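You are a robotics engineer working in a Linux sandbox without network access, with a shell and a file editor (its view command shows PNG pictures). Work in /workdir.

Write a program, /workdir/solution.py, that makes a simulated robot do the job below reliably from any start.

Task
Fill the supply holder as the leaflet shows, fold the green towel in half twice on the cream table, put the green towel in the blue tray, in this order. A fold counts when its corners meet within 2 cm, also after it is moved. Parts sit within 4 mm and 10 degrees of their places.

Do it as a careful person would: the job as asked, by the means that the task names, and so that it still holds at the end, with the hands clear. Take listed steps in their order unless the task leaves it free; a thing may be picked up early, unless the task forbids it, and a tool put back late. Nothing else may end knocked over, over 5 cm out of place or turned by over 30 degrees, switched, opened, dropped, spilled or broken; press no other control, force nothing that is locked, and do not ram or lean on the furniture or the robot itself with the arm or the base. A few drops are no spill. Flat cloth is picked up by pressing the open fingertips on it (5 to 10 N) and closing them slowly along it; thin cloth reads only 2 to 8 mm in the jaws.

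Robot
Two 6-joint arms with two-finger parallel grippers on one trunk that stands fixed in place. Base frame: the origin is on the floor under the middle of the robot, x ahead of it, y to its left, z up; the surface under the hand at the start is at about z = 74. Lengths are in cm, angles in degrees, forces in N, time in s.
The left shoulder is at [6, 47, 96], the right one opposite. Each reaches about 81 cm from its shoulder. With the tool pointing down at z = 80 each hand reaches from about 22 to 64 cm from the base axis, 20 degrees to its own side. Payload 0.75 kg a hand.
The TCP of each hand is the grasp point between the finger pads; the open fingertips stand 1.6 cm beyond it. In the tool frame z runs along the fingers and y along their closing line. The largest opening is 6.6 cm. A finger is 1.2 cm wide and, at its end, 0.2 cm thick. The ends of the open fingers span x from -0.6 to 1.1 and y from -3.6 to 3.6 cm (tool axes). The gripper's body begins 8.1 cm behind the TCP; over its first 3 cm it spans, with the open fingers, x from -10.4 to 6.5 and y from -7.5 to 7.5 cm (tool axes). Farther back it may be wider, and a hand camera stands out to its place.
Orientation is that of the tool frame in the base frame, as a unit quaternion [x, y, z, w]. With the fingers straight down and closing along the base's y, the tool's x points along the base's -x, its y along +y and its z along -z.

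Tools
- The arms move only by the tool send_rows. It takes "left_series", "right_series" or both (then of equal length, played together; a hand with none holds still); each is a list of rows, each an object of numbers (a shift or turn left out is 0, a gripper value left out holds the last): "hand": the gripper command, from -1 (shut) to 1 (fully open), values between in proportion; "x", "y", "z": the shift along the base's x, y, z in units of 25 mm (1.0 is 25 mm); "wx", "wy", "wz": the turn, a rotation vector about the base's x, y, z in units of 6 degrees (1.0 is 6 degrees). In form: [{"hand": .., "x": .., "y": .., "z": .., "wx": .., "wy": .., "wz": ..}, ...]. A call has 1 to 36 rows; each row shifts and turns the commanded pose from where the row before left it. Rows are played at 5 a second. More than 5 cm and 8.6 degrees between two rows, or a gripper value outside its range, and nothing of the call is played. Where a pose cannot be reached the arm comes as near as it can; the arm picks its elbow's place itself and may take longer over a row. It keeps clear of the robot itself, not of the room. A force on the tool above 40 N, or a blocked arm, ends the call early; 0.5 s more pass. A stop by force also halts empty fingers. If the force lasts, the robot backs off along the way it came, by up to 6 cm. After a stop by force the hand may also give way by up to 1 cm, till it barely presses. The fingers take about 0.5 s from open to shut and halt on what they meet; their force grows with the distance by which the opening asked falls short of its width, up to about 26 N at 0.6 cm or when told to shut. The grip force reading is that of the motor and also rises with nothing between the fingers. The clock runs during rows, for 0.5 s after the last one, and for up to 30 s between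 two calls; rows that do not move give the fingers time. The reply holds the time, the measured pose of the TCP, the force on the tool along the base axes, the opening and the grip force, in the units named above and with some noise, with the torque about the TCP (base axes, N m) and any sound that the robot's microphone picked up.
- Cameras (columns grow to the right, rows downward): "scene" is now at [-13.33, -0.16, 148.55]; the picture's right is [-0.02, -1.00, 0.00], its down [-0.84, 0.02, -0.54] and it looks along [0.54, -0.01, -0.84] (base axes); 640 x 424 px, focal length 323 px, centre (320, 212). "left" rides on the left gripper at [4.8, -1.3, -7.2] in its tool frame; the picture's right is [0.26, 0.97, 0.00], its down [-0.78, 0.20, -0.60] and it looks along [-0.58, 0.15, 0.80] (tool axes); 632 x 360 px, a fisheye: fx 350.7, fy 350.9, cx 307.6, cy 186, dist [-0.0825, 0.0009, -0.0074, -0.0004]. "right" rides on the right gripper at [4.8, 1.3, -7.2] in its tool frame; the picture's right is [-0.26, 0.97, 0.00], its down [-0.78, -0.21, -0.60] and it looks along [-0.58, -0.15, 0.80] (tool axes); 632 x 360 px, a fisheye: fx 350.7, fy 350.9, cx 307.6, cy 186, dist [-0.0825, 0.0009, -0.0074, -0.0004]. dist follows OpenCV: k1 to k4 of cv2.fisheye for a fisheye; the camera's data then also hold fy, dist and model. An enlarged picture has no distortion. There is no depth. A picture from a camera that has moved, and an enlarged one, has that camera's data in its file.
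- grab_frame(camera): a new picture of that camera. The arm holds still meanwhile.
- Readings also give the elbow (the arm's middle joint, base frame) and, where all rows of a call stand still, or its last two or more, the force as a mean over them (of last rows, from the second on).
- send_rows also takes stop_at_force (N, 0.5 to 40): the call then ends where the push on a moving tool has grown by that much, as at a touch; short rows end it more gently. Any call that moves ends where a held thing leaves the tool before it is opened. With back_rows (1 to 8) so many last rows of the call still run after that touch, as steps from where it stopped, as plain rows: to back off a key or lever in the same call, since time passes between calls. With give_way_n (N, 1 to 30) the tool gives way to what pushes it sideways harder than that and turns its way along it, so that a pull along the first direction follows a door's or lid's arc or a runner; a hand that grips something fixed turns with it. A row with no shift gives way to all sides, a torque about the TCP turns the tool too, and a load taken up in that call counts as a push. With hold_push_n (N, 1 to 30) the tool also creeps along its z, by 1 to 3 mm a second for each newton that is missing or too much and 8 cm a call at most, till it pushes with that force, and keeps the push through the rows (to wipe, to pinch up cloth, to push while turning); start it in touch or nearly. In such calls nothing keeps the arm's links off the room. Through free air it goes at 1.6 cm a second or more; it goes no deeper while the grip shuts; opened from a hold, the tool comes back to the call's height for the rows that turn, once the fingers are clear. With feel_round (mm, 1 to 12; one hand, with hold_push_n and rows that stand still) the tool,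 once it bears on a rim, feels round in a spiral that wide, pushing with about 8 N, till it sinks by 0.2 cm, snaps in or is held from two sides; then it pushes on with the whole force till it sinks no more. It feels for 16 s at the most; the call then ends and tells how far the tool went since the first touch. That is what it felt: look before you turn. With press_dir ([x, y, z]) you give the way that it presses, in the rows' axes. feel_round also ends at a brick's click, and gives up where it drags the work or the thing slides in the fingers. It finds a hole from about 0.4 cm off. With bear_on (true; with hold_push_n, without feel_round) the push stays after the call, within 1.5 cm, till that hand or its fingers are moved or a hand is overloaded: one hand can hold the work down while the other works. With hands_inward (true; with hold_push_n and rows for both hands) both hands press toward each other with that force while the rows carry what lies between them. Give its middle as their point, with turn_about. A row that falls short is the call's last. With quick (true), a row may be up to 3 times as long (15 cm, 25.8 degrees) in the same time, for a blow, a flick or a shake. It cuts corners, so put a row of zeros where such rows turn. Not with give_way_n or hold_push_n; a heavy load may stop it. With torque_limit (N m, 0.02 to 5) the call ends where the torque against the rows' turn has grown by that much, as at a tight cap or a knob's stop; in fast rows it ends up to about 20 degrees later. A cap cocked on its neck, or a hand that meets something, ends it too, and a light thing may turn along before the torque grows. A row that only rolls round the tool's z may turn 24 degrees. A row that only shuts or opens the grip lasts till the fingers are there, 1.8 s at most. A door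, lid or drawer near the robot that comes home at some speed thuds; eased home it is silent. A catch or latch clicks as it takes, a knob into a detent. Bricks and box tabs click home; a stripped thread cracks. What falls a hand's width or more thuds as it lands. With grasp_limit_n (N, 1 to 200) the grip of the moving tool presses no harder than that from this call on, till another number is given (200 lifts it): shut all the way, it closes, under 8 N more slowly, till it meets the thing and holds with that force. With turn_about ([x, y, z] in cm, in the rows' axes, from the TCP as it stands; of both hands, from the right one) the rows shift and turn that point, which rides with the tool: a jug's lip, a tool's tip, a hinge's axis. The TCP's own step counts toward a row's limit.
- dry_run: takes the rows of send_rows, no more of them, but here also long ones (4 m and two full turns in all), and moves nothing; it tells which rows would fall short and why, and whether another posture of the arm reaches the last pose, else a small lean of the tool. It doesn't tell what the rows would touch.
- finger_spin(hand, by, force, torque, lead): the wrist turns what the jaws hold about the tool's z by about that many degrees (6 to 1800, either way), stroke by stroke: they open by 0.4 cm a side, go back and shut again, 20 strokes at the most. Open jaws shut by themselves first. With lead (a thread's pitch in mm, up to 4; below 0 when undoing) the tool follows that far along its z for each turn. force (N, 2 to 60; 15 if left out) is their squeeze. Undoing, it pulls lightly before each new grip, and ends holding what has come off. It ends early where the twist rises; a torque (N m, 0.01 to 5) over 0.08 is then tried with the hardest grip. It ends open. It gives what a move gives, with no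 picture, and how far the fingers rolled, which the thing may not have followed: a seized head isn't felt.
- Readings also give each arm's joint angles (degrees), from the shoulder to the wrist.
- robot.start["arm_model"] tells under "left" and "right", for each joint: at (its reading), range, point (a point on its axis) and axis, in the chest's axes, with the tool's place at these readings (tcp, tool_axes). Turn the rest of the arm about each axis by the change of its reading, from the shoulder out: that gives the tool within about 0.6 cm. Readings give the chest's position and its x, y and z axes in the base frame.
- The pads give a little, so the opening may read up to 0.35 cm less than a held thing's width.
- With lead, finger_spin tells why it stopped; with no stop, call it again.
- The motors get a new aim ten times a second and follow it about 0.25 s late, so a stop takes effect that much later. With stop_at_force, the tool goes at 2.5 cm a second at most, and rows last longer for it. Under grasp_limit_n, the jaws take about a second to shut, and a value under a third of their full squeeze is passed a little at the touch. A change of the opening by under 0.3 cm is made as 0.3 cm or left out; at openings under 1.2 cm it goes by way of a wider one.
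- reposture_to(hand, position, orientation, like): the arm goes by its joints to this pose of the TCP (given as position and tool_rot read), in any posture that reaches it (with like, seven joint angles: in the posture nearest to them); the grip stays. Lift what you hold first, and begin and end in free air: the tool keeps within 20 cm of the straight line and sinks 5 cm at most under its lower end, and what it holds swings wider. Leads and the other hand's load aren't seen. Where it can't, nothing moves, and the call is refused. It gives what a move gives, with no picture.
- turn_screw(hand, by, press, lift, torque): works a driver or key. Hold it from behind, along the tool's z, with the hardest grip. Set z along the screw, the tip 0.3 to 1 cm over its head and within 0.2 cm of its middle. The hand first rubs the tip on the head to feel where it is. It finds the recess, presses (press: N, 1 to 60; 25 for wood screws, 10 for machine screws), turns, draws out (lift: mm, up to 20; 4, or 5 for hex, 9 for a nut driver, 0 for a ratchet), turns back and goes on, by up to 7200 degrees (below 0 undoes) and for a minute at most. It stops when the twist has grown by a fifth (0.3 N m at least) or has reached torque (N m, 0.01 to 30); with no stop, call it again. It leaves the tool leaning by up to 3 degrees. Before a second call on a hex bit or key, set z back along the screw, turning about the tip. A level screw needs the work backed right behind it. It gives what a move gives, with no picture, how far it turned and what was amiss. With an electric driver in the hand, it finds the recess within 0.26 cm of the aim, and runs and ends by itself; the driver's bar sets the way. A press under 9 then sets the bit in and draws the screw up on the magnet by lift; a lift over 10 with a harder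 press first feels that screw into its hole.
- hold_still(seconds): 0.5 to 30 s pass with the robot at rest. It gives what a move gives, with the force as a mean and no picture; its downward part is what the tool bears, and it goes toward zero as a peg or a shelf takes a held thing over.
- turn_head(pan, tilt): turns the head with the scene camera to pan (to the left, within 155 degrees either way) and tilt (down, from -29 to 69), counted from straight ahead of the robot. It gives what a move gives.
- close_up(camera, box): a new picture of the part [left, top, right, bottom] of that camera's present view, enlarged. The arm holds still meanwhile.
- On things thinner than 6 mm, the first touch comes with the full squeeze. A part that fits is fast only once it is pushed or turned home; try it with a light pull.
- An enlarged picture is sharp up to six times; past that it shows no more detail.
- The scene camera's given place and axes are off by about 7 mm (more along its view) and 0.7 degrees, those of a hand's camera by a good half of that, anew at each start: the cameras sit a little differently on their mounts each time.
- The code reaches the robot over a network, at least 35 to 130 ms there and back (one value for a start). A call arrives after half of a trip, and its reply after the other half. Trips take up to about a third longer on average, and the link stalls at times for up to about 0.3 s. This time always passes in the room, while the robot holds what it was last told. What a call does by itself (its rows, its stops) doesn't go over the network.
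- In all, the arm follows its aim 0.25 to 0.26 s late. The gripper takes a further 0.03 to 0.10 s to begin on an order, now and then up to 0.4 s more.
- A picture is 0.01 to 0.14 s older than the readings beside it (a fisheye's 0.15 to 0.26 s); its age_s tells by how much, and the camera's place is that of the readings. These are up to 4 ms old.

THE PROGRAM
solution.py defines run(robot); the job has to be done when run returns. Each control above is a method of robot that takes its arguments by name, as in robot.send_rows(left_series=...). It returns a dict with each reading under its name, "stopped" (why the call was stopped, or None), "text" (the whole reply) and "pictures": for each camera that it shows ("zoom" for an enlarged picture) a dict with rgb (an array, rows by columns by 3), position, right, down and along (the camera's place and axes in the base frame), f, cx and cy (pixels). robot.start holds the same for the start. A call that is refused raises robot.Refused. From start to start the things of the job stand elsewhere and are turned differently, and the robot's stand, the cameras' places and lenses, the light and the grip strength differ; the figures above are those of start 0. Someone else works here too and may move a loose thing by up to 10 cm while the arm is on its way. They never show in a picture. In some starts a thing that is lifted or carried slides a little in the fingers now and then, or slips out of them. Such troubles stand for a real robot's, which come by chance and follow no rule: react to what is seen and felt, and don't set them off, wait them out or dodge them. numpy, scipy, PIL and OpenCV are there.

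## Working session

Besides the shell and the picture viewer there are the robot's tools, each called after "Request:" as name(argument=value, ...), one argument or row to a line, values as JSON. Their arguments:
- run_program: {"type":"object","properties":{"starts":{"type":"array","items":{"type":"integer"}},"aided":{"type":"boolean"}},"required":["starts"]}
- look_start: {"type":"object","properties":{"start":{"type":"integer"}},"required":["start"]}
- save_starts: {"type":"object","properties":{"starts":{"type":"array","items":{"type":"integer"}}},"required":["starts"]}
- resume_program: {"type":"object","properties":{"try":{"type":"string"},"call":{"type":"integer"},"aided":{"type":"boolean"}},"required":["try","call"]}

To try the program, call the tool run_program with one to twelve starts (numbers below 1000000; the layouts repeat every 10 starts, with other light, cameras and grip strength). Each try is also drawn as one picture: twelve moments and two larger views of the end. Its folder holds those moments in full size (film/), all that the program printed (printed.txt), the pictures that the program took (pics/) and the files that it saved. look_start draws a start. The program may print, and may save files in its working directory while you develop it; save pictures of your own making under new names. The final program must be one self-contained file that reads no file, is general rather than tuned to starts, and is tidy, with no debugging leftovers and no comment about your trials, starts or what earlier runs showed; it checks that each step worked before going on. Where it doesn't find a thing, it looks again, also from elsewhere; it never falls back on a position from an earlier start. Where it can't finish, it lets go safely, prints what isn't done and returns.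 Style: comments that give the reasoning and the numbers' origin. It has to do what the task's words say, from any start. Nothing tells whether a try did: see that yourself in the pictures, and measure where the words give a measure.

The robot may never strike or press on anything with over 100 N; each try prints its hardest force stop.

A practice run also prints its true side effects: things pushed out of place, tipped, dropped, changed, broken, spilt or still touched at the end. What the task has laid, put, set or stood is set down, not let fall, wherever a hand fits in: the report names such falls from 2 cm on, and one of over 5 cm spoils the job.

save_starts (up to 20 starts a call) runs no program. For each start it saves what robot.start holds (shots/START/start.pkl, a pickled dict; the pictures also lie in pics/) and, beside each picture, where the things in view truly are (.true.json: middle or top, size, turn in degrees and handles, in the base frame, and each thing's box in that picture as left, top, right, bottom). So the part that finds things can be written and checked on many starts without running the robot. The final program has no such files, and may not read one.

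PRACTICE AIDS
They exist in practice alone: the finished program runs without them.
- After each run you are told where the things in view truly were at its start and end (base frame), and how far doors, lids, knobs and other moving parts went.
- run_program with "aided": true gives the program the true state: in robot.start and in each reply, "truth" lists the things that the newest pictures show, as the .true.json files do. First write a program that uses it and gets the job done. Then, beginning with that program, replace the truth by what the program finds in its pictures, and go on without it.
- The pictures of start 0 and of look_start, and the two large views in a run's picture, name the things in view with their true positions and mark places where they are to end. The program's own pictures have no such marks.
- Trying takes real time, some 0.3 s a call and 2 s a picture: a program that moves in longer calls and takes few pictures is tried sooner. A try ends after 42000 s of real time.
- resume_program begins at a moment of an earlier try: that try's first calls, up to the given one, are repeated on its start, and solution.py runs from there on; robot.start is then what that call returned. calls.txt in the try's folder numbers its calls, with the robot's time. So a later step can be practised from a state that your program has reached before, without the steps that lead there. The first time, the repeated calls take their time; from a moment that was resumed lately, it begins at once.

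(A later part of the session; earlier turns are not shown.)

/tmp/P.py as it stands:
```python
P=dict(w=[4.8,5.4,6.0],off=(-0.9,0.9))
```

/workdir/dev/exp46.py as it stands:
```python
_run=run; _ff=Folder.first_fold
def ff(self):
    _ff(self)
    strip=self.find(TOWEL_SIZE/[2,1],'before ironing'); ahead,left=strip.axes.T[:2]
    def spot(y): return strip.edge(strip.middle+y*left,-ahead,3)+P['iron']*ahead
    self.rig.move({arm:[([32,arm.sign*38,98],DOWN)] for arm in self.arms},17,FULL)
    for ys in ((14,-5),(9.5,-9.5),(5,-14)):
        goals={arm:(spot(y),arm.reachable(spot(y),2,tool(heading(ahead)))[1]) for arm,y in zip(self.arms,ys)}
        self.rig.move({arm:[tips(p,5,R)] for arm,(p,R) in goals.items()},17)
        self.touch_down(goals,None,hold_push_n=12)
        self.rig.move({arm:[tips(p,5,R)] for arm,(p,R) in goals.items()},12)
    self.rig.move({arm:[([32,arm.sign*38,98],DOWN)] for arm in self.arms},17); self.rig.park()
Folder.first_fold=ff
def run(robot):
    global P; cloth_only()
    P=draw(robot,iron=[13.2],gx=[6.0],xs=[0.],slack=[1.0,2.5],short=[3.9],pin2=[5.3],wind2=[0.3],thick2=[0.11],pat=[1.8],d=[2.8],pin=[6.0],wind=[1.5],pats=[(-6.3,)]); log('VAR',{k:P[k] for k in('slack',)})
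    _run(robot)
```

View /tmp/g.jpg

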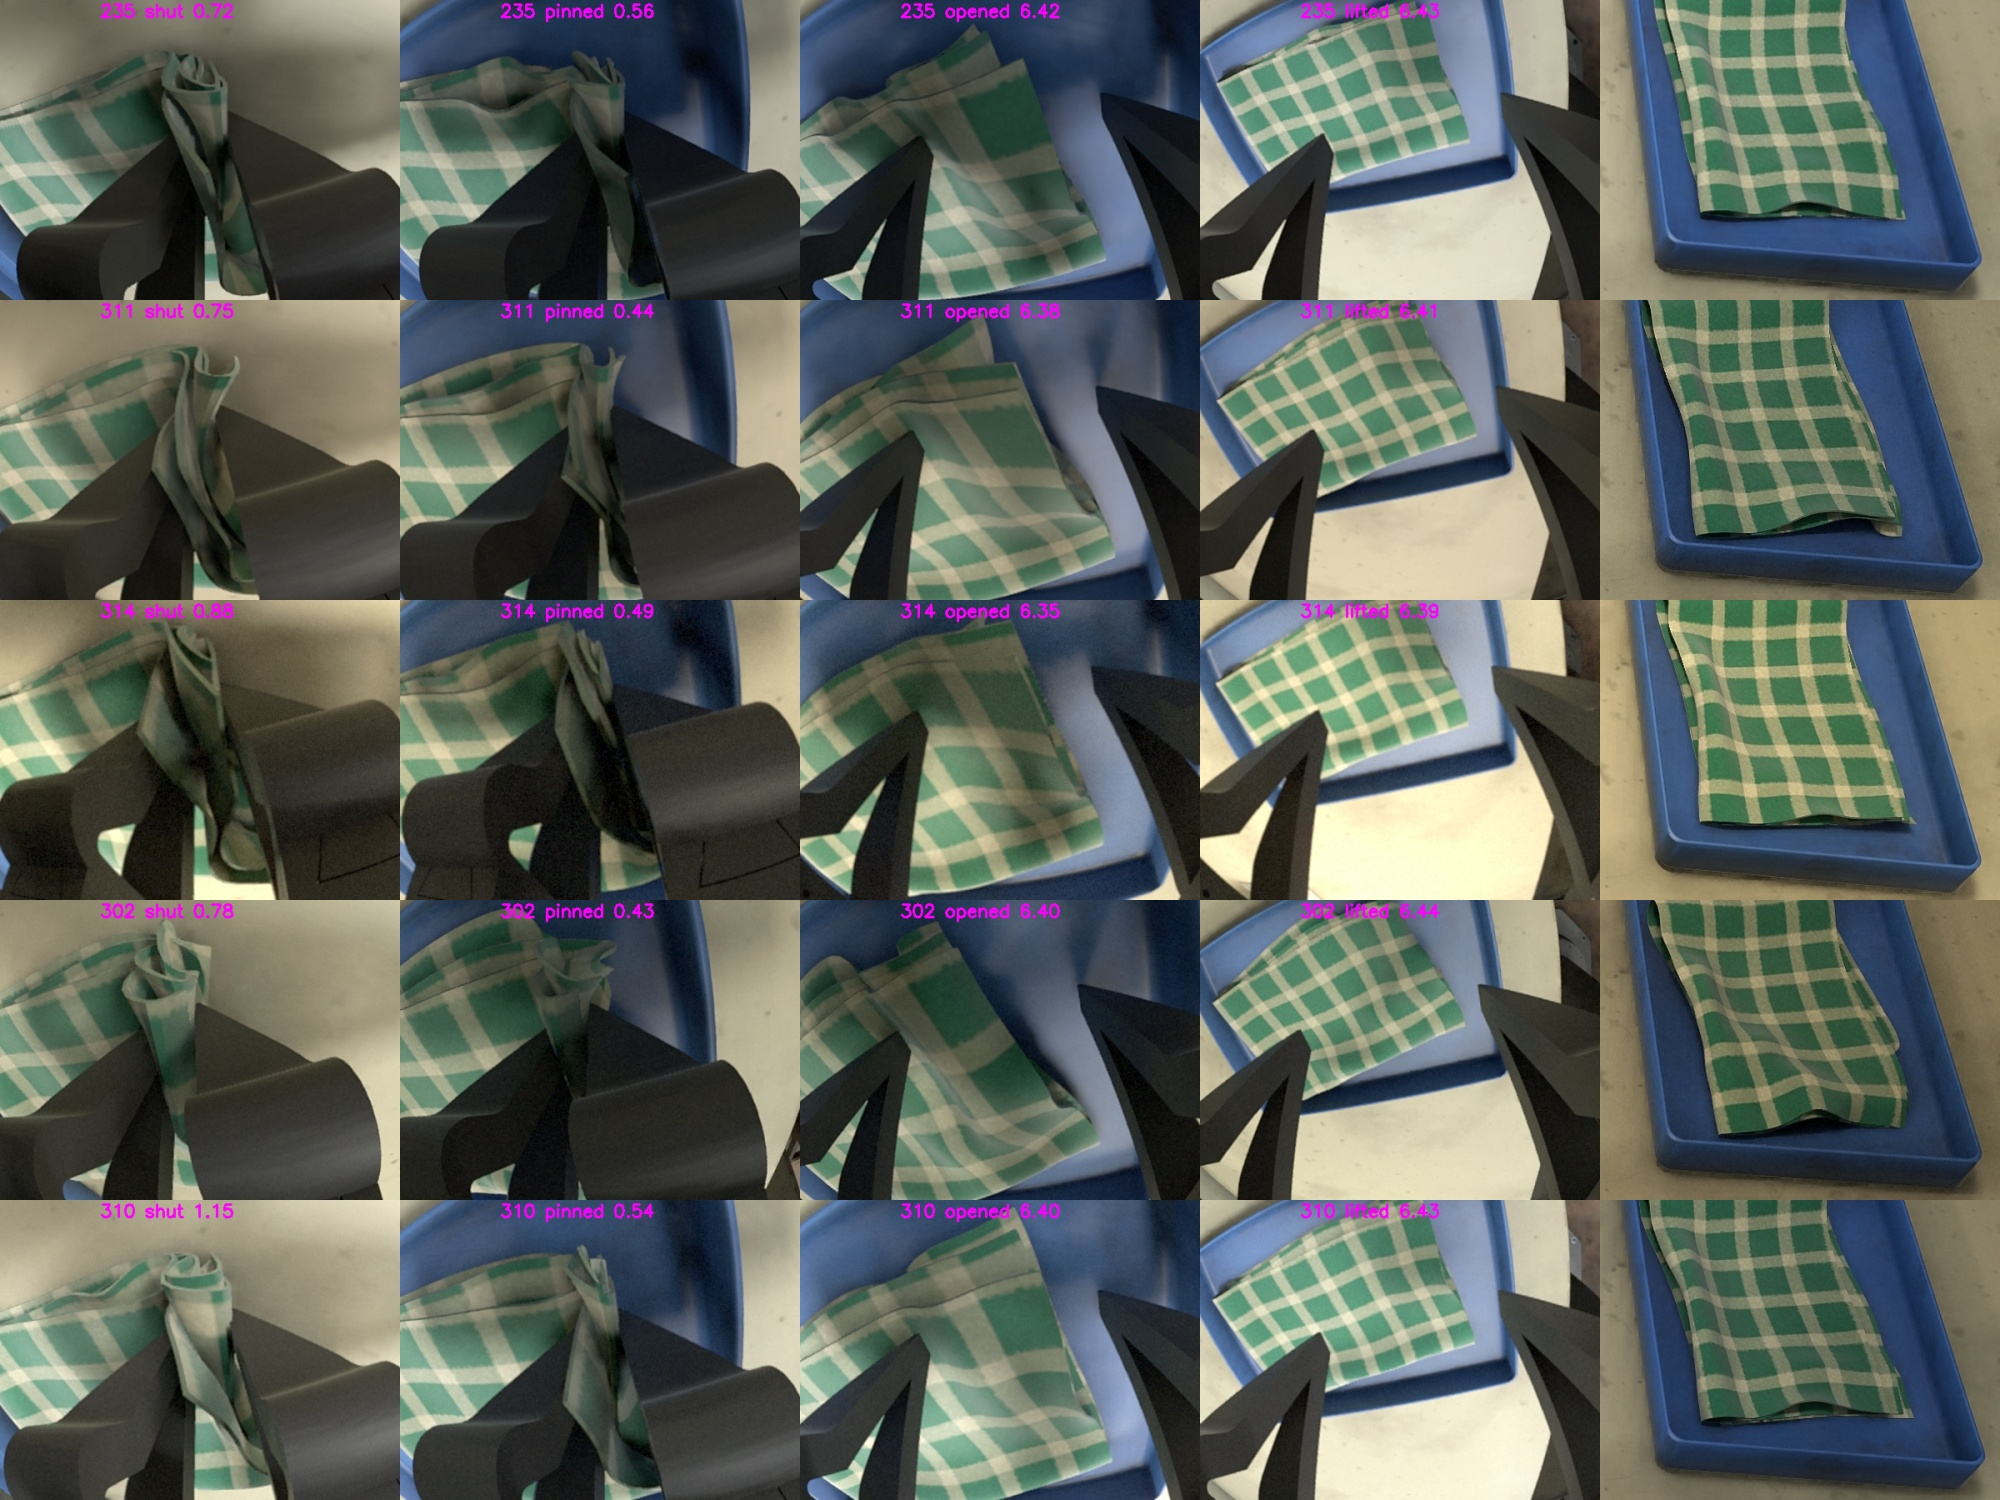

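```bash
cd /workdir && ls && wc -l src/*.py dev/devlib.py dev/exp46.py && cat src/60_cloth.py
```

```text
build.sh
dev
mont.py
pics
runs
shots
solution.py
src
src_v1
start0
  136 src/10_geometry.py
  301 src/15_things.py
  287 src/20_robot.py
  131 src/30_calib.py
  215 src/40_survey.py
  227 src/50_fill.py
  253 src/60_cloth.py
   35 src/90_main.py
   91 dev/devlib.py
   17 dev/exp46.py
 1693 total

# ---------------------------------------------------------------- folding the towel

LAYER = 0.1   # thickness of the pressed cloth, and what each layer adds twice to the reading of the shut jaws
# Above the usual 5 to 10 N: some of the push is lost to the joints' friction, and both fingers have to bear.
PRESS = 16
PINCH = 5.2   # opening for the first crease: wider, the fingers gather a lopsided double pleat; narrower, they slip


class Folder:
    """Folds the towel and takes it to the tray.

    The cloth is stiff and slippery: held by its corners it curls. So the first fold is made by lifting the
    towel along the crease, and the second by carrying one end of the taut strip over to the other.
    """

    def __init__(self, rig, table_edge, tray):
        self.rig, self.arms = rig, (rig.left, rig.right)
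        self.near = max(table_edge + 2.0, 32.0)   # the folded towel's near side: close to the robot, for its reach
        # Its middle after the first fold, so that a finger fits between its right end and the tray.
        self.middle = np.clip(tray.pos[1] + Tray.HALF[1] + 5 + TOWEL_SIZE[1] / 2, 0, 4)

    def carry(self, paths, speed=12):
        """Move with cloth in the fingers. A move stops when the cloth settles flatter in them, so go on from there."""
        for _ in range(4):
            arm, poses = next(iter(paths.items()))
            points = [arm.pose()[0]] + [pos for pos, _ in poses]
            stopped = self.rig.move(paths, speed)
            here = arm.pose()[0]
            log('  carried',[(a.pose()[0]-p[-1][0],a.width) for a,p in paths.items()],stopped and stopped[:50]) #DEV
            if not stopped and norm(here - points[-1]) < 2.5:
                return
            leg = np.argmin([norm(here - a) + norm(b - here) - norm(b - a) for a, b in zip(points, points[1:])])
            leg = min(leg + (not stopped), len(poses) - 1)   # no stop: that pose was out of reach
            paths = {arm: poses[leg:] for arm, poses in paths.items()}

    def press(self, arms, rows=({},) * 6, **options):
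        """Play rows for one or both hands while their fingertips bear on what is under them."""
        series = {f"{arm.side}_series": list(rows) for arm in arms}
        return self.rig.call("send_rows", **series, press_dir=[0, 0, -1], **{"hold_push_n": PRESS, **options})["stopped"]

    def touch_down(self, goals, opening, **options):
        """Set the fingertips of one or both hands down at these (point, tool axes) and keep them pressed."""
        for height, speed in ((2.2, 8), (1.1, 5)):
            self.rig.move({arm: [tips(point, height, axes)] for arm, (point, axes) in goals.items()}, speed, opening)
            opening = None
        self.press(goals, bear_on=True, **options)

    def level(self, arms):
        """Half a degree of tilt leaves one finger in the air; giving way to the torque brings both to bear."""
        self.press(arms, bear_on=True, give_way_n=3)
        log('  level',[(tipof(a),rotvec(a.pose()[1]@DOWN.T),a.reading('force'),a.reading('ft_torque')) for a in arms]) #DEV

    def close(self, arms, opening, steps=np.zeros((11, 6)), **options):
        """Shut the pressed fingers slowly, while the hand makes these steps (turn, shift)."""
        rest = list(zip(np.linspace(opening, 0, 12)[1:], steps))
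        # The call ends early whenever the pleat gives, as if something had left the fingers: go on from there.
        while rest and self.press(arms, [{"hand": hand_value(w), **row(step)} for w, step in rest] + [{}],
                                  grasp_limit_n=200, **options):
            log('  closing',self.rig.state['stopped'][:60],[a.width for a in arms]) #DEV
            rest = [(w, step) for w, step in rest[1:] if w < max(arm.width for arm in arms) - 0.1]
        self.rig.call("send_rows", **{f"{arm.side}_series": [{"hand": -1}] for arm in arms})
        log('  shut',[(tipof(a),a.width,rotvec(a.pose()[1]@DOWN.T)) for a in arms]) #DEV
        if min(arm.width for arm in arms) < 0.15:
            raise Setback("the fingers have not caught the cloth")

    def sweep(self, seen, edge, inward, axes, pin, thickness, wind):
        """Gather all layers at an edge: the outer finger slides on the bare table and pushes them against the
        inner one, which stands still on them, pin cm from the edge. Pinched from above, only the top layer would come."""
        arm, across, opening = self.rig.right, np.cross(inward, UP), min(pin + 0.7, FULL)
        tilts = np.minimum(np.degrees(np.arctan2(thickness, np.linspace(opening, 0, 12))), 8)
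        def rep(name): #DEV
            t,R,w=tipof(arm),arm.pose()[1],arm.width; e=[t+sg*w/2*R[:,1]*np.sign(R[:,1]@inward) for sg in (1,-1)] #DEV
            log('  SW',name,'w',w,'tilt',round(float(rotvec(R@axes.T)@across),1),'in',round(float((e[0]-edge)@inward),2),'out',round(float((e[1]-edge)@inward),2),'F',round(-(inward@arm.reading('force')),1),arm.reading('force')[2],'T',round(-(across@arm.reading('ft_torque')),2)) #DEV
        point, tilted = edge + inward * (pin - opening / 2), rot(across * tilts[0]) @ axes
        arm.go(tips(point, 5.5, tilted), speed=17, opening=opening)
        check_unmoved(self.rig, seen.view, seen.outline, "green", "towel")
        self.touch_down({arm: (point, tilted)}, opening)
        self.level([arm])
        rep('level'); record(arm,'level',edge=edge,inward=inward) #DEV
        # The soft arm has to be wound up against the outer finger's friction, and tilted to keep that finger down.
        early = wind * (np.arange(11) < 3) / 3
        self.close([arm], opening, [np.r_[across * tilt, inward * (shift - TIP * np.radians(tilt))]
                                    for tilt, shift in zip(np.diff(tilts) + 2 * early, opening / 22 + early)])
        rep('end'); record(arm,'shut') #DEV

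    def let_out(self, way, step, rows):
        """Undo a sweep: the inner finger pins the layers, so that none slips back while the hem unrolls."""
        arm = self.rig.right
        self.press([arm], [{}] * 6, hold_push_n=6, bear_on=True)
        record(arm,'pinned'); log('   tip',tipof(arm),arm.reading('force')) #DEV
        self.press([arm], [{"hand": hand_value(w), **row(np.r_[0, 0, 0, step * way])} for w in np.linspace(1.2, 6.4, rows)] + [{}] * 2,
                   hold_push_n=6, bear_on=True)
        record(arm,'opened'); log('   tip',tipof(arm),arm.reading('force'),self.rig.state['stopped']) #DEV
        tcp, axes = arm.pose()
        arm.go((tcp + 7 * UP, axes), (tcp + 14 * UP, axes), speed=15)

    def look(self, low, high):
        """What shows of the towel between these two corners on the table."""
        box = block(at(low, TABLE), at(high, TABLE + 3))
        return Towel(self.rig.zoom(box), box)

    def find(self, size, what):
        """The towel, which should now be about this long along x and y."""
        towel = look_for(self.rig, find_towel, "the towel")
        log('SEEN',what,towel.size,towel.corners[:,:2].ravel(),cs(self.rig)); keept(towel); scene(self.rig,what,towel.view) #DEV
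        if np.abs(towel.size - size).max() > 3.5:
            raise Trouble(f"the towel does not lie {what}: it measures {towel.size[0]:.0f} by {towel.size[1]:.0f} cm")
        return towel

    def pinch(self):
        """Pinch the flat towel on its long middle line, 3 cm from each end. Returns both (point, tool axes)."""
        right, towel = self.rig.right, self.find(TOWEL_SIZE, "flat")
        first_sighting(right, towel)
        for y in (-3, -15):   # the right arm's postures in the two later grasps
            xy = (max(self.near + 6, towel.middle[0] - 8), towel.middle[1] + y)
            right.go(right.reachable(xy, 14, DOWN), right.reachable(xy, 9, DOWN), speed=17)
            sight_towel(right, towel)
        ends = (towel.corners[0] + towel.corners[3]) / 2, (towel.corners[1] + towel.corners[2]) / 2
        along, goals = unit(ends[0] - ends[1]), {}
        for arm, end in zip(self.arms, ends):   # the half degree takes the excess load off the nearer finger
            goals[arm] = end - arm.sign * 3 * along, rot(0.5 * along) @ tool(heading(along) - 90 - arm.sign * 90)
        self.rig.move({arm: [tips(point, 14, axes), tips(point, 7, axes)] for arm, (point, axes) in goals.items()}, 17, PINCH)
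        for arm in self.arms:
            sight_towel(arm, towel)
        c0=corners(self.rig) #DEV
        self.rig.move({arm: [tips(point, 5, axes)] for arm, (point, axes) in goals.items()}, 17)
        self.touch_down(goals, PINCH)
        self.level(self.arms)
        self.close(self.arms, PINCH)
        cs(self.rig,towel.middle); log('PINCH',(corners(self.rig)-c0)[[0,3,1,2],0]) #DEV
        return goals

    def first_fold(self):
        """Lift the towel by its middle line till the halves hang together, and lay them down away from the robot."""
        goals = self.pinch()
        half = norm(self.arms[0].pose()[0] - self.arms[1].pose()[0]) / 2 + 0.1

        def over(arm, x, z, lean):   # x from the crease's place
            return arm.reachable((self.near + 14 + x, self.middle + arm.sign * half), z, rot([0, lean, 0]) @ tool(-arm.sign * 90))

        lay = [(-21, 17, 0), (-21, 14.5, 0), (-12.3, 10.3, 6), (-7.3, 5, 12)]
        self.carry({arm: [tips(point, 6, axes), tips(point, 17, axes)] + [over(arm, *p) for p in lay]
                    for arm, (point, axes) in goals.items()})
        self.carry({arm: [over(arm, -3.3, 2.5, 14), over(arm, -1.3, 1.8, 14)] for arm in self.arms})
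        self.rig.call("send_rows", **{f"{arm.side}_series": [{"hand": hand_value(2.5)}, {}] for arm in self.arms})
        self.rig.move({arm: [over(arm, 2.7, 2.5, 10), over(arm, 2.7, 10, 0)] for arm in self.arms}, 14)
        self.rig.move({arm: [([32, arm.sign * 38, 98], DOWN)] for arm in self.arms}, 17)
        self.rig.park()

    def second_fold(self):
        """Take the strip's right end, draw it up till the left end lies in the middle, and carry it over to that."""
        arm, strip = self.rig.right, self.find(TOWEL_SIZE / [2, 1], "folded once")
        ahead, left = strip.axes.T[:2]
        # Held in its middle, the end stays flat; held off it, the longer side droops.
        end = strip.edge(strip.edge(strip.corners[1] + 5 * ahead + 4 * left, -ahead) + 6.9 * ahead, -left)
        x = end[0]
        guide, leaning = self.rig.left, rot([-20, 0, 0]) @ DOWN
        spot = strip.edge(strip.edge(strip.corners[0] + 5 * ahead - 4 * left, -ahead) + P['gx'] * ahead, left) - 4 * left
        self.rig.move({arm: [([32, -38, 98], DOWN)], guide: [([32, 38, 98], DOWN)]}, 17)
        self.sweep(strip, end, left, tool(heading(ahead)), P['pin2'], P['thick2'], P['wind2'])

        def over(xy, z, lean, turn=0):   # the hand leans to the left
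            return arm.reachable(xy, z, rot([0, 0, turn]) @ rot([-lean, 0, 0]) @ DOWN)

        guide.go(tips(spot, 12, leaning), tips(spot, 5, leaning), speed=17, opening=0)
        self.touch_down({guide: (spot, leaning)}, None, hold_push_n=6)
        height, x = (guide.pose()[0] + TIP * leaning[:, 2])[2] - TABLE, (spot[0] - P['gx'] + 6.9 + x) / 2 + P['xs']
        log('  guide',tipof(guide)-spot,guide.reading('force')) #DEV
        length = spot[1] - end[1] - P['pin2']
        path = ((12.5, 7, 1.5 + P['slack'], -10), (3.5, 13, 3.8 + P['slack'], -20), (-4, 17, 5.6 + P['slack'], -15))
        self.carry({arm: [over((x, y - length + less), z, lean) for y, z, less, lean in path],
                    guide: [tips((x - 6.9 + P['gx'], y), height, leaning) for y, *_ in path]}, speed=9)
        log('  guided',tipof(guide),guide.reading('force')) #DEV
        snap(self.rig,'GUIDED',np.array([x,-15,TABLE+4]),17) #DEV
        guide.go(tips((x, -4), 5, leaning), tips((x - 3, 10), 14, leaning), ([32, 38, 98], DOWN), speed=17)
        snap(self.rig,'HUNG',np.array([x,-15,TABLE+4]),17) #DEV
        tail = self.look((x - 13, -8), (x + 12, 8))
        log('dragged',0,cs(self.rig)); log('  seen',tail.corners[:,:2].ravel()); keept(tail) #DEV
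        side = [tail.edge(tail.corners[0] + 5 * AHEAD - back * LEFT, -AHEAD, 0.5) for back in (1.5, 7)]
        turn = np.clip(heading(side[0] - side[1]) - 91, -8, 8)   # the towel's own edge runs a degree askew
        ahead, left = rot([0, 0, turn]).T[:2]
        # The held end lands a little beyond the hand's line, and the more so the more the drag has turned the tail.
        end = tail.edge(side[0] + (6.15 - 0.13 * np.clip(turn, -5, 3)) * ahead, left)
        log('  turn',round(turn,1),'end',end) #DEV
        self.carry({arm: [over(end - back * left, z, lean, turn) for back, z, lean in ((19.3, 17, 0), (12.3, 11, 10), (6.9, 5.5, 10))]})
        self.carry({arm: [over(end - P['short'] * left, 1.5, -2, turn)]}, speed=8)
        log('  down',tipof(arm)-end); scene(self.rig,'down',self.rig.zoom(end+block([-9,-14,0],[10,4,3]))) #DEV
        self.let_out(left, 0.5, 6)
        arm.go(over(end - 22 * LEFT, 14, 0), speed=17, opening=0)
        corner = self.look((x - 13, -8), (x + 12, 8)).corners[0]
        self.pat(at(corner + 1.3 * ahead - P['pat'] * left, TABLE), left, DOWN)
        self.rig.park()

    def pat(self, point, outward, axes):
        """The grip leaves the layers' ends bent up: come at them from behind and press them flat at this point."""
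        arm, floor = self.rig.right, point[2] - TABLE
        log('  before pat',point,cs(self.rig)) #DEV
        arm.go(*(tips(point - 2 * outward, floor + z, axes) for z in (7, 4)), speed=17, opening=0)
        arm.go(tips(point - 2 * outward, floor + 2.2, axes), tips(point, floor + 1.4, axes), speed=5)
        self.press([arm], hold_push_n=6, bear_on=True)
        log('   pat',tipof(arm)-point,arm.reading('force')); record(arm,'pat') #DEV
        arm.go(tips(point, floor + 7, axes), speed=12)
        record(arm,'patted') #DEV

    def transfer(self):
        """Lift the folded towel by its open end and lay it into the tray, drawing it towards the robot."""
        arm = self.rig.right
        self.find(TOWEL_SIZE / 2, "folded twice")
        savecal(self.rig,edge=self.near-2); before(self) #DEV
        overview = self.rig.zoom(OVERVIEW)
        tray = look_for(self.rig, find_tray, "the tray", overview).levelled()
        way, side = tray.axes.T[:2]
        rim = tray.world(block(at(-Tray.HALF, 0), at(Tray.HALF + [3, 0], 0)))   # its far wall hides 3 cm of table

        def pose(xy, z, yaw, lean=0):
            return arm.reachable(xy, z, rot([0, 0, heading(way)]) @ rot([0, -lean, 0]) @ tool(yaw))

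        for z in (14, 7):
            arm.go(pose(tray.world([-5, -5, 0]), z, 90), speed=17)
            view = arm.look()
            check_unmoved(self.rig, overview, rim, "blue", "tray")
            sight_thing(arm, view, tray, 1.2)
        arm.go(pose(tray.world([-5, -5, 0]), 16, 90), ([32, -38, 98], DOWN), speed=17)
        pack = self.find(TOWEL_SIZE / 2, "folded twice")
        ahead, left = pack.axes.T[:2]
        end = pack.edge(pack.corners[0] + P['d'] * ahead, left)
        self.sweep(pack, end, -left, arm.reachable(end, 0, tool(heading(ahead)))[1], P['pin'], 0.5, P['wind'])
        start = arm.pose()[0]

        lay = [(9.5, 22, 15), (9, 17, 20), (4.5, 11.5, 25), (-1, 7, 25), (-7.5, 3.8, 10), (-9.2, 2, 0)]   # along the tray, height, lean
        lay = [pose(tray.pos + x * way + (P['d'] - 6.8) * side, z, 90, lean) for x, z, lean in lay]
        self.carry({arm: [pose(start, 7, 0), pose(start - 5 * LEFT, 22, 0)]})
        record(arm,'hung') #DEV
        self.carry({arm: [pose((start + lay[0][0]) / 2, 24, 45, 10)] + lay[:2]})
        self.carry({arm: lay[2:5]})
        self.carry({arm: lay[5:]}, speed=8)
        self.let_out(way, 0.37, 8)
        record(arm,'lifted') #DEV
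        for x in P['pats']:
            self.pat(tray.world([x, -5.3, 0.4]), -way, lay[-1][1])
        arm.go(pose(tray.pos, 16, 90), speed=17)
        self.rig.park()
        snap(self.rig,'END',tray.pos) #DEV
        after(self,tray,pose) #DEV

    def check_stowed(self):
        tray = look_for(self.rig, find_tray, "the tray").levelled()
        towel = look_for(self.rig, find_towel, "the towel")
        inside = np.all(np.abs(tray.local(towel.outline)[:, :2]) < Tray.HALF + [2, 1], axis=1)
        log('STOWED',inside.mean(),towel.size) #DEV
        if inside.mean() < 0.95:
            raise Trouble("the towel does not lie within the tray")
```

```bash
cd /workdir && cat dev/exp46.py && cat dev/devlib.py && cat build.sh && cat dev/mk.sh
```

```text
_run=run; _ff=Folder.first_fold
def ff(self):
    _ff(self)
    strip=self.find(TOWEL_SIZE/[2,1],'before ironing'); ahead,left=strip.axes.T[:2]
    def spot(y): return strip.edge(strip.middle+y*left,-ahead,3)+P['iron']*ahead
    self.rig.move({arm:[([32,arm.sign*38,98],DOWN)] for arm in self.arms},17,FULL)
    for ys in ((14,-5),(9.5,-9.5),(5,-14)):
        goals={arm:(spot(y),arm.reachable(spot(y),2,tool(heading(ahead)))[1]) for arm,y in zip(self.arms,ys)}
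        self.rig.move({arm:[tips(p,5,R)] for arm,(p,R) in goals.items()},17)
        self.touch_down(goals,None,hold_push_n=12)
        self.rig.move({arm:[tips(p,5,R)] for arm,(p,R) in goals.items()},12)
    self.rig.move({arm:[([32,arm.sign*38,98],DOWN)] for arm in self.arms},17); self.rig.park()
Folder.first_fold=ff
def run(robot):
    global P; cloth_only()
    P=draw(robot,iron=[13.2],gx=[6.0],xs=[0.],slack=[1.0,2.5],short=[3.9],pin2=[5.3],wind2=[0.3],thick2=[0.11],pat=[1.8],d=[2.8],pin=[6.0],wind=[1.5],pats=[(-6.3,)]); log('VAR',{k:P[k] for k in('slack',)})
    _run(robot)

# ---- dev helpers
import pickle as _pickle
LOG=open('log.txt','w')
np.set_printoptions(precision=2,suppress=True,linewidth=200)
import time as _time
_T0=_time.time()
def log(*a): print(f'[{_time.time()-_T0:.0f}]',*a,file=LOG,flush=True)
def truth(rig,name):
    for t in rig.state.get('truth',[]):
        if t['name']==name: return t
def st(arm):
    p,R=arm.pose()
    return f"{arm.side} t={arm.rig.state['t']} p={p} w={rotvec(R@DOWN.T)} F={arm.reading('force')} width={arm.width} gf={arm.reading('gripper_force')}"
def fold_err(rig):
    t=truth(rig,'green towel');c=np.array(t['own_corners']);return f"L {c[3]-c[0]} R {c[2]-c[1]} open {t['lies_open']} top {t['top_z']}"
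def tipof(a):
    p,R=a.pose(); return p+TIP*R[:,2]
_K=[0]
def keep(view,things,others=(),mask=None):
    im=view.rgb.copy()
    if mask is not None: im[mask>0]=im[mask>0]//2+np.uint8([40,0,0])
    for t in things:
        for a in seen_edges(view,t,others,mask)[1]: cv2.circle(im,(int(a[0]*16),int(a[1]*16)),11,(0,255,255),-1,cv2.LINE_AA,4)
    _K[0]+=1; cv2.imwrite(f'k{_K[0]:03d}.jpg',im[:,:,::-1])
def tpart(rig,name):
    t=next((t for t in rig.state.get('truth',[]) if all(w in t['name'] for w in name.split())),None)
    return t and (t['centre'],t['tilt'])
def tfoot(rig,part):
    t=next((t for t in rig.state.get('truth',[]) if all(w in t['name'] for w in part.name.split())),None)
    return t and (np.array(t['centre'])-[0,0,part.height/2+74.8],t['tilt'])

def cs(rig,shot=None):
    if shot is not None: rig.zoom(shot+block([-17,-22,0],[17,22,5]))
    t=truth(rig,'green towel')
    if not t: return 'no truth'
    c=np.array(t['own_corners']);return f"{(c[0]).round(1).tolist()}+{(c[1:]-c[0]).round(1).tolist()} max {norm(c[:,None]-c[None]).max():.1f} top {t['top_z']}"
def keept(t):
    im=t.plan.draw(t.view,t.view.rgb)[90:-90,90:-90].copy()
    for a in t.plan.index(t.outline[::3])-90: im[int(np.clip(a[1],0,im.shape[0]-1)),int(np.clip(a[0],0,im.shape[1]-1))]=(255,0,0)
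    _K[0]+=1; cv2.imwrite(f'k{_K[0]:03d}.jpg',np.rot90(im.transpose(1,0,2),2)[:,:,::-1])

def snap(rig,name,p,r=12):
    v=rig.zoom(p+block([-r,-r,0],[r,r,3])); _K[0]+=1; cv2.imwrite(f'k{_K[0]:03d}.jpg',v.rgb[:,:,::-1]); log('SNAP',name,_K[0],cs(rig),round(rig.right.width,2),tipof(rig.right))
def savecal(rig,**k):
    _pickle.dump(dict(k,arms=[{n:getattr(a,n,None) for n in ('sightings','weights','mount','model')} for a in (rig.left,rig.right)],err=rig.scene_error,frame={n:(v if n!='rgb' else None) for n,v in rig.frame.__dict__.items()}),open('cal.pkl','wb'))
def loadcal(robot):
    import base64
    c=_pickle.loads(base64.b64decode(CAL)); st0=dict(robot.start); st0['arm_model']={s:d['model'] for s,d in zip(('left','right'),c['arms'])}
    class R: start=st0
    rig=Rig(R); rig.robot=robot
    for a,d in zip((rig.left,rig.right),c['arms']): a.__dict__.update(d)
    rig.scene_error=c['err']; rig.frame=View.__new__(View); rig.frame.__dict__.update(c['frame'])
    return rig,c
def corners(rig):
    t=truth(rig,'green towel'); return np.array(t['own_corners']) if t else np.zeros((4,3))
SKIP_FILL=False
def shot(arm,name):
    v=arm.view(arm.rig.call("grab_frame",camera=arm.side)["pictures"][arm.side]); _K[0]+=1
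    im=v.rgb[:,:,::-1].copy(); cv2.putText(im,f'{name} {arm.width:.2f}',(200,20),0,.6,(255,0,255),2); cv2.imwrite(f'k{_K[0]:03d}.jpg',im); log('SHOT',name,_K[0],arm.width,tipof(arm),cs(arm.rig))
def saveview(a,name):
    v=a.view(a.rig.call('grab_frame',camera=a.side)['pictures'][a.side]); _pickle.dump({k:x for k,x in v.__dict__.items() if k!='maps'},open(f'{name}_{a.side}.pkl','wb'))
def draw(robot,**k):
    rng=np.random.default_rng(int(abs(robot.start['left_position'][0]*1e4+robot.start['pictures']['scene']['rgb'].sum())))
    return {n:v[rng.integers(len(v))] for n,v in k.items()}
def pat(rig,spots,z=1.0):
    arm=rig.right; pack=look_for(rig,find_towel,'towel'); c=pack.corners
    for a,b in spots:
        p=c[1]+a*AHEAD+b*unit(c[0]-c[1]); R=tool(90)
        arm.go(tips(p,9,R),tips(p,4,R),speed=17,opening=0.3); arm.go(tips(p,z,R),speed=5); log('  pat',tipof(arm),arm.reading('force')); arm.go(tips(p,7,R),speed=12)
    rig.park(); snap(rig,'PATTED',pack.middle)
def after(*a): pass
def cloth_only():
    global SKIP_FILL; SKIP_FILL=True
    def cal(s):
        first_sighting(s.arm,look_for(s.rig,find_towel,'towel')); s.rig.park()
    Filler.calibrate=cal
def rel(rig):
    t=truth(rig,'blue tray'); c=corners(rig)
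    return (c[0]-t['centre'])[:2] if t else None

REC=[]
def record(arm,name,**k):
    v=arm.view(arm.rig.call("grab_frame",camera=arm.side)["pictures"][arm.side])
    REC.append(dict(k,name=name,P=dict(P),width=arm.width,corners=corners(arm.rig),view={n:x for n,x in v.__dict__.items() if n!='maps'}))
    _pickle.dump(REC,open('rec.pkl','wb')); log('REC',name,len(REC)-1,arm.width,cs(arm.rig))
def before(self): pass

SCN=[]
def scene(rig,name,v):
    SCN.append(dict(name=name,corners=corners(rig),tip=tipof(rig.right),view={n:x for n,x in v.__dict__.items() if n!='maps'})); _pickle.dump(SCN,open('scn.pkl','wb'))
#!/bin/bash
# build.sh final | [CAL=file.pkl] build.sh [extra dev files...]: concatenates the sources into solution.py
cd /workdir
if [ "$1" = final ]; then cat src/*.py | python3 -c "
import sys
ded=None
for l in sys.stdin:
    ind=len(l)-len(l.lstrip())
    if l.rstrip().endswith('#DEV'):
        if l.split('#DEV')[0].rstrip().endswith(':'): ded=ind
        continue
    if ded is not None and l.strip() and ind>ded: l=l[4:]
    else: ded=None
    sys.stdout.write(l)" > solution.py
else cat src/*.py dev/devlib.py "$@" > solution.py; fi
if [ -n "$CAL" ]; then echo "CAL='$(base64 -w0 $CAL)'" >> solution.py; fi
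python3 -c "import ast;ast.parse(open('solution.py').read())"
#!/bin/bash
# mk.sh cal exp 'python overriding P'
cd /workdir; echo "$3" > /tmp/P.py; CAL=$1 ./build.sh $2 /tmp/P.py
```

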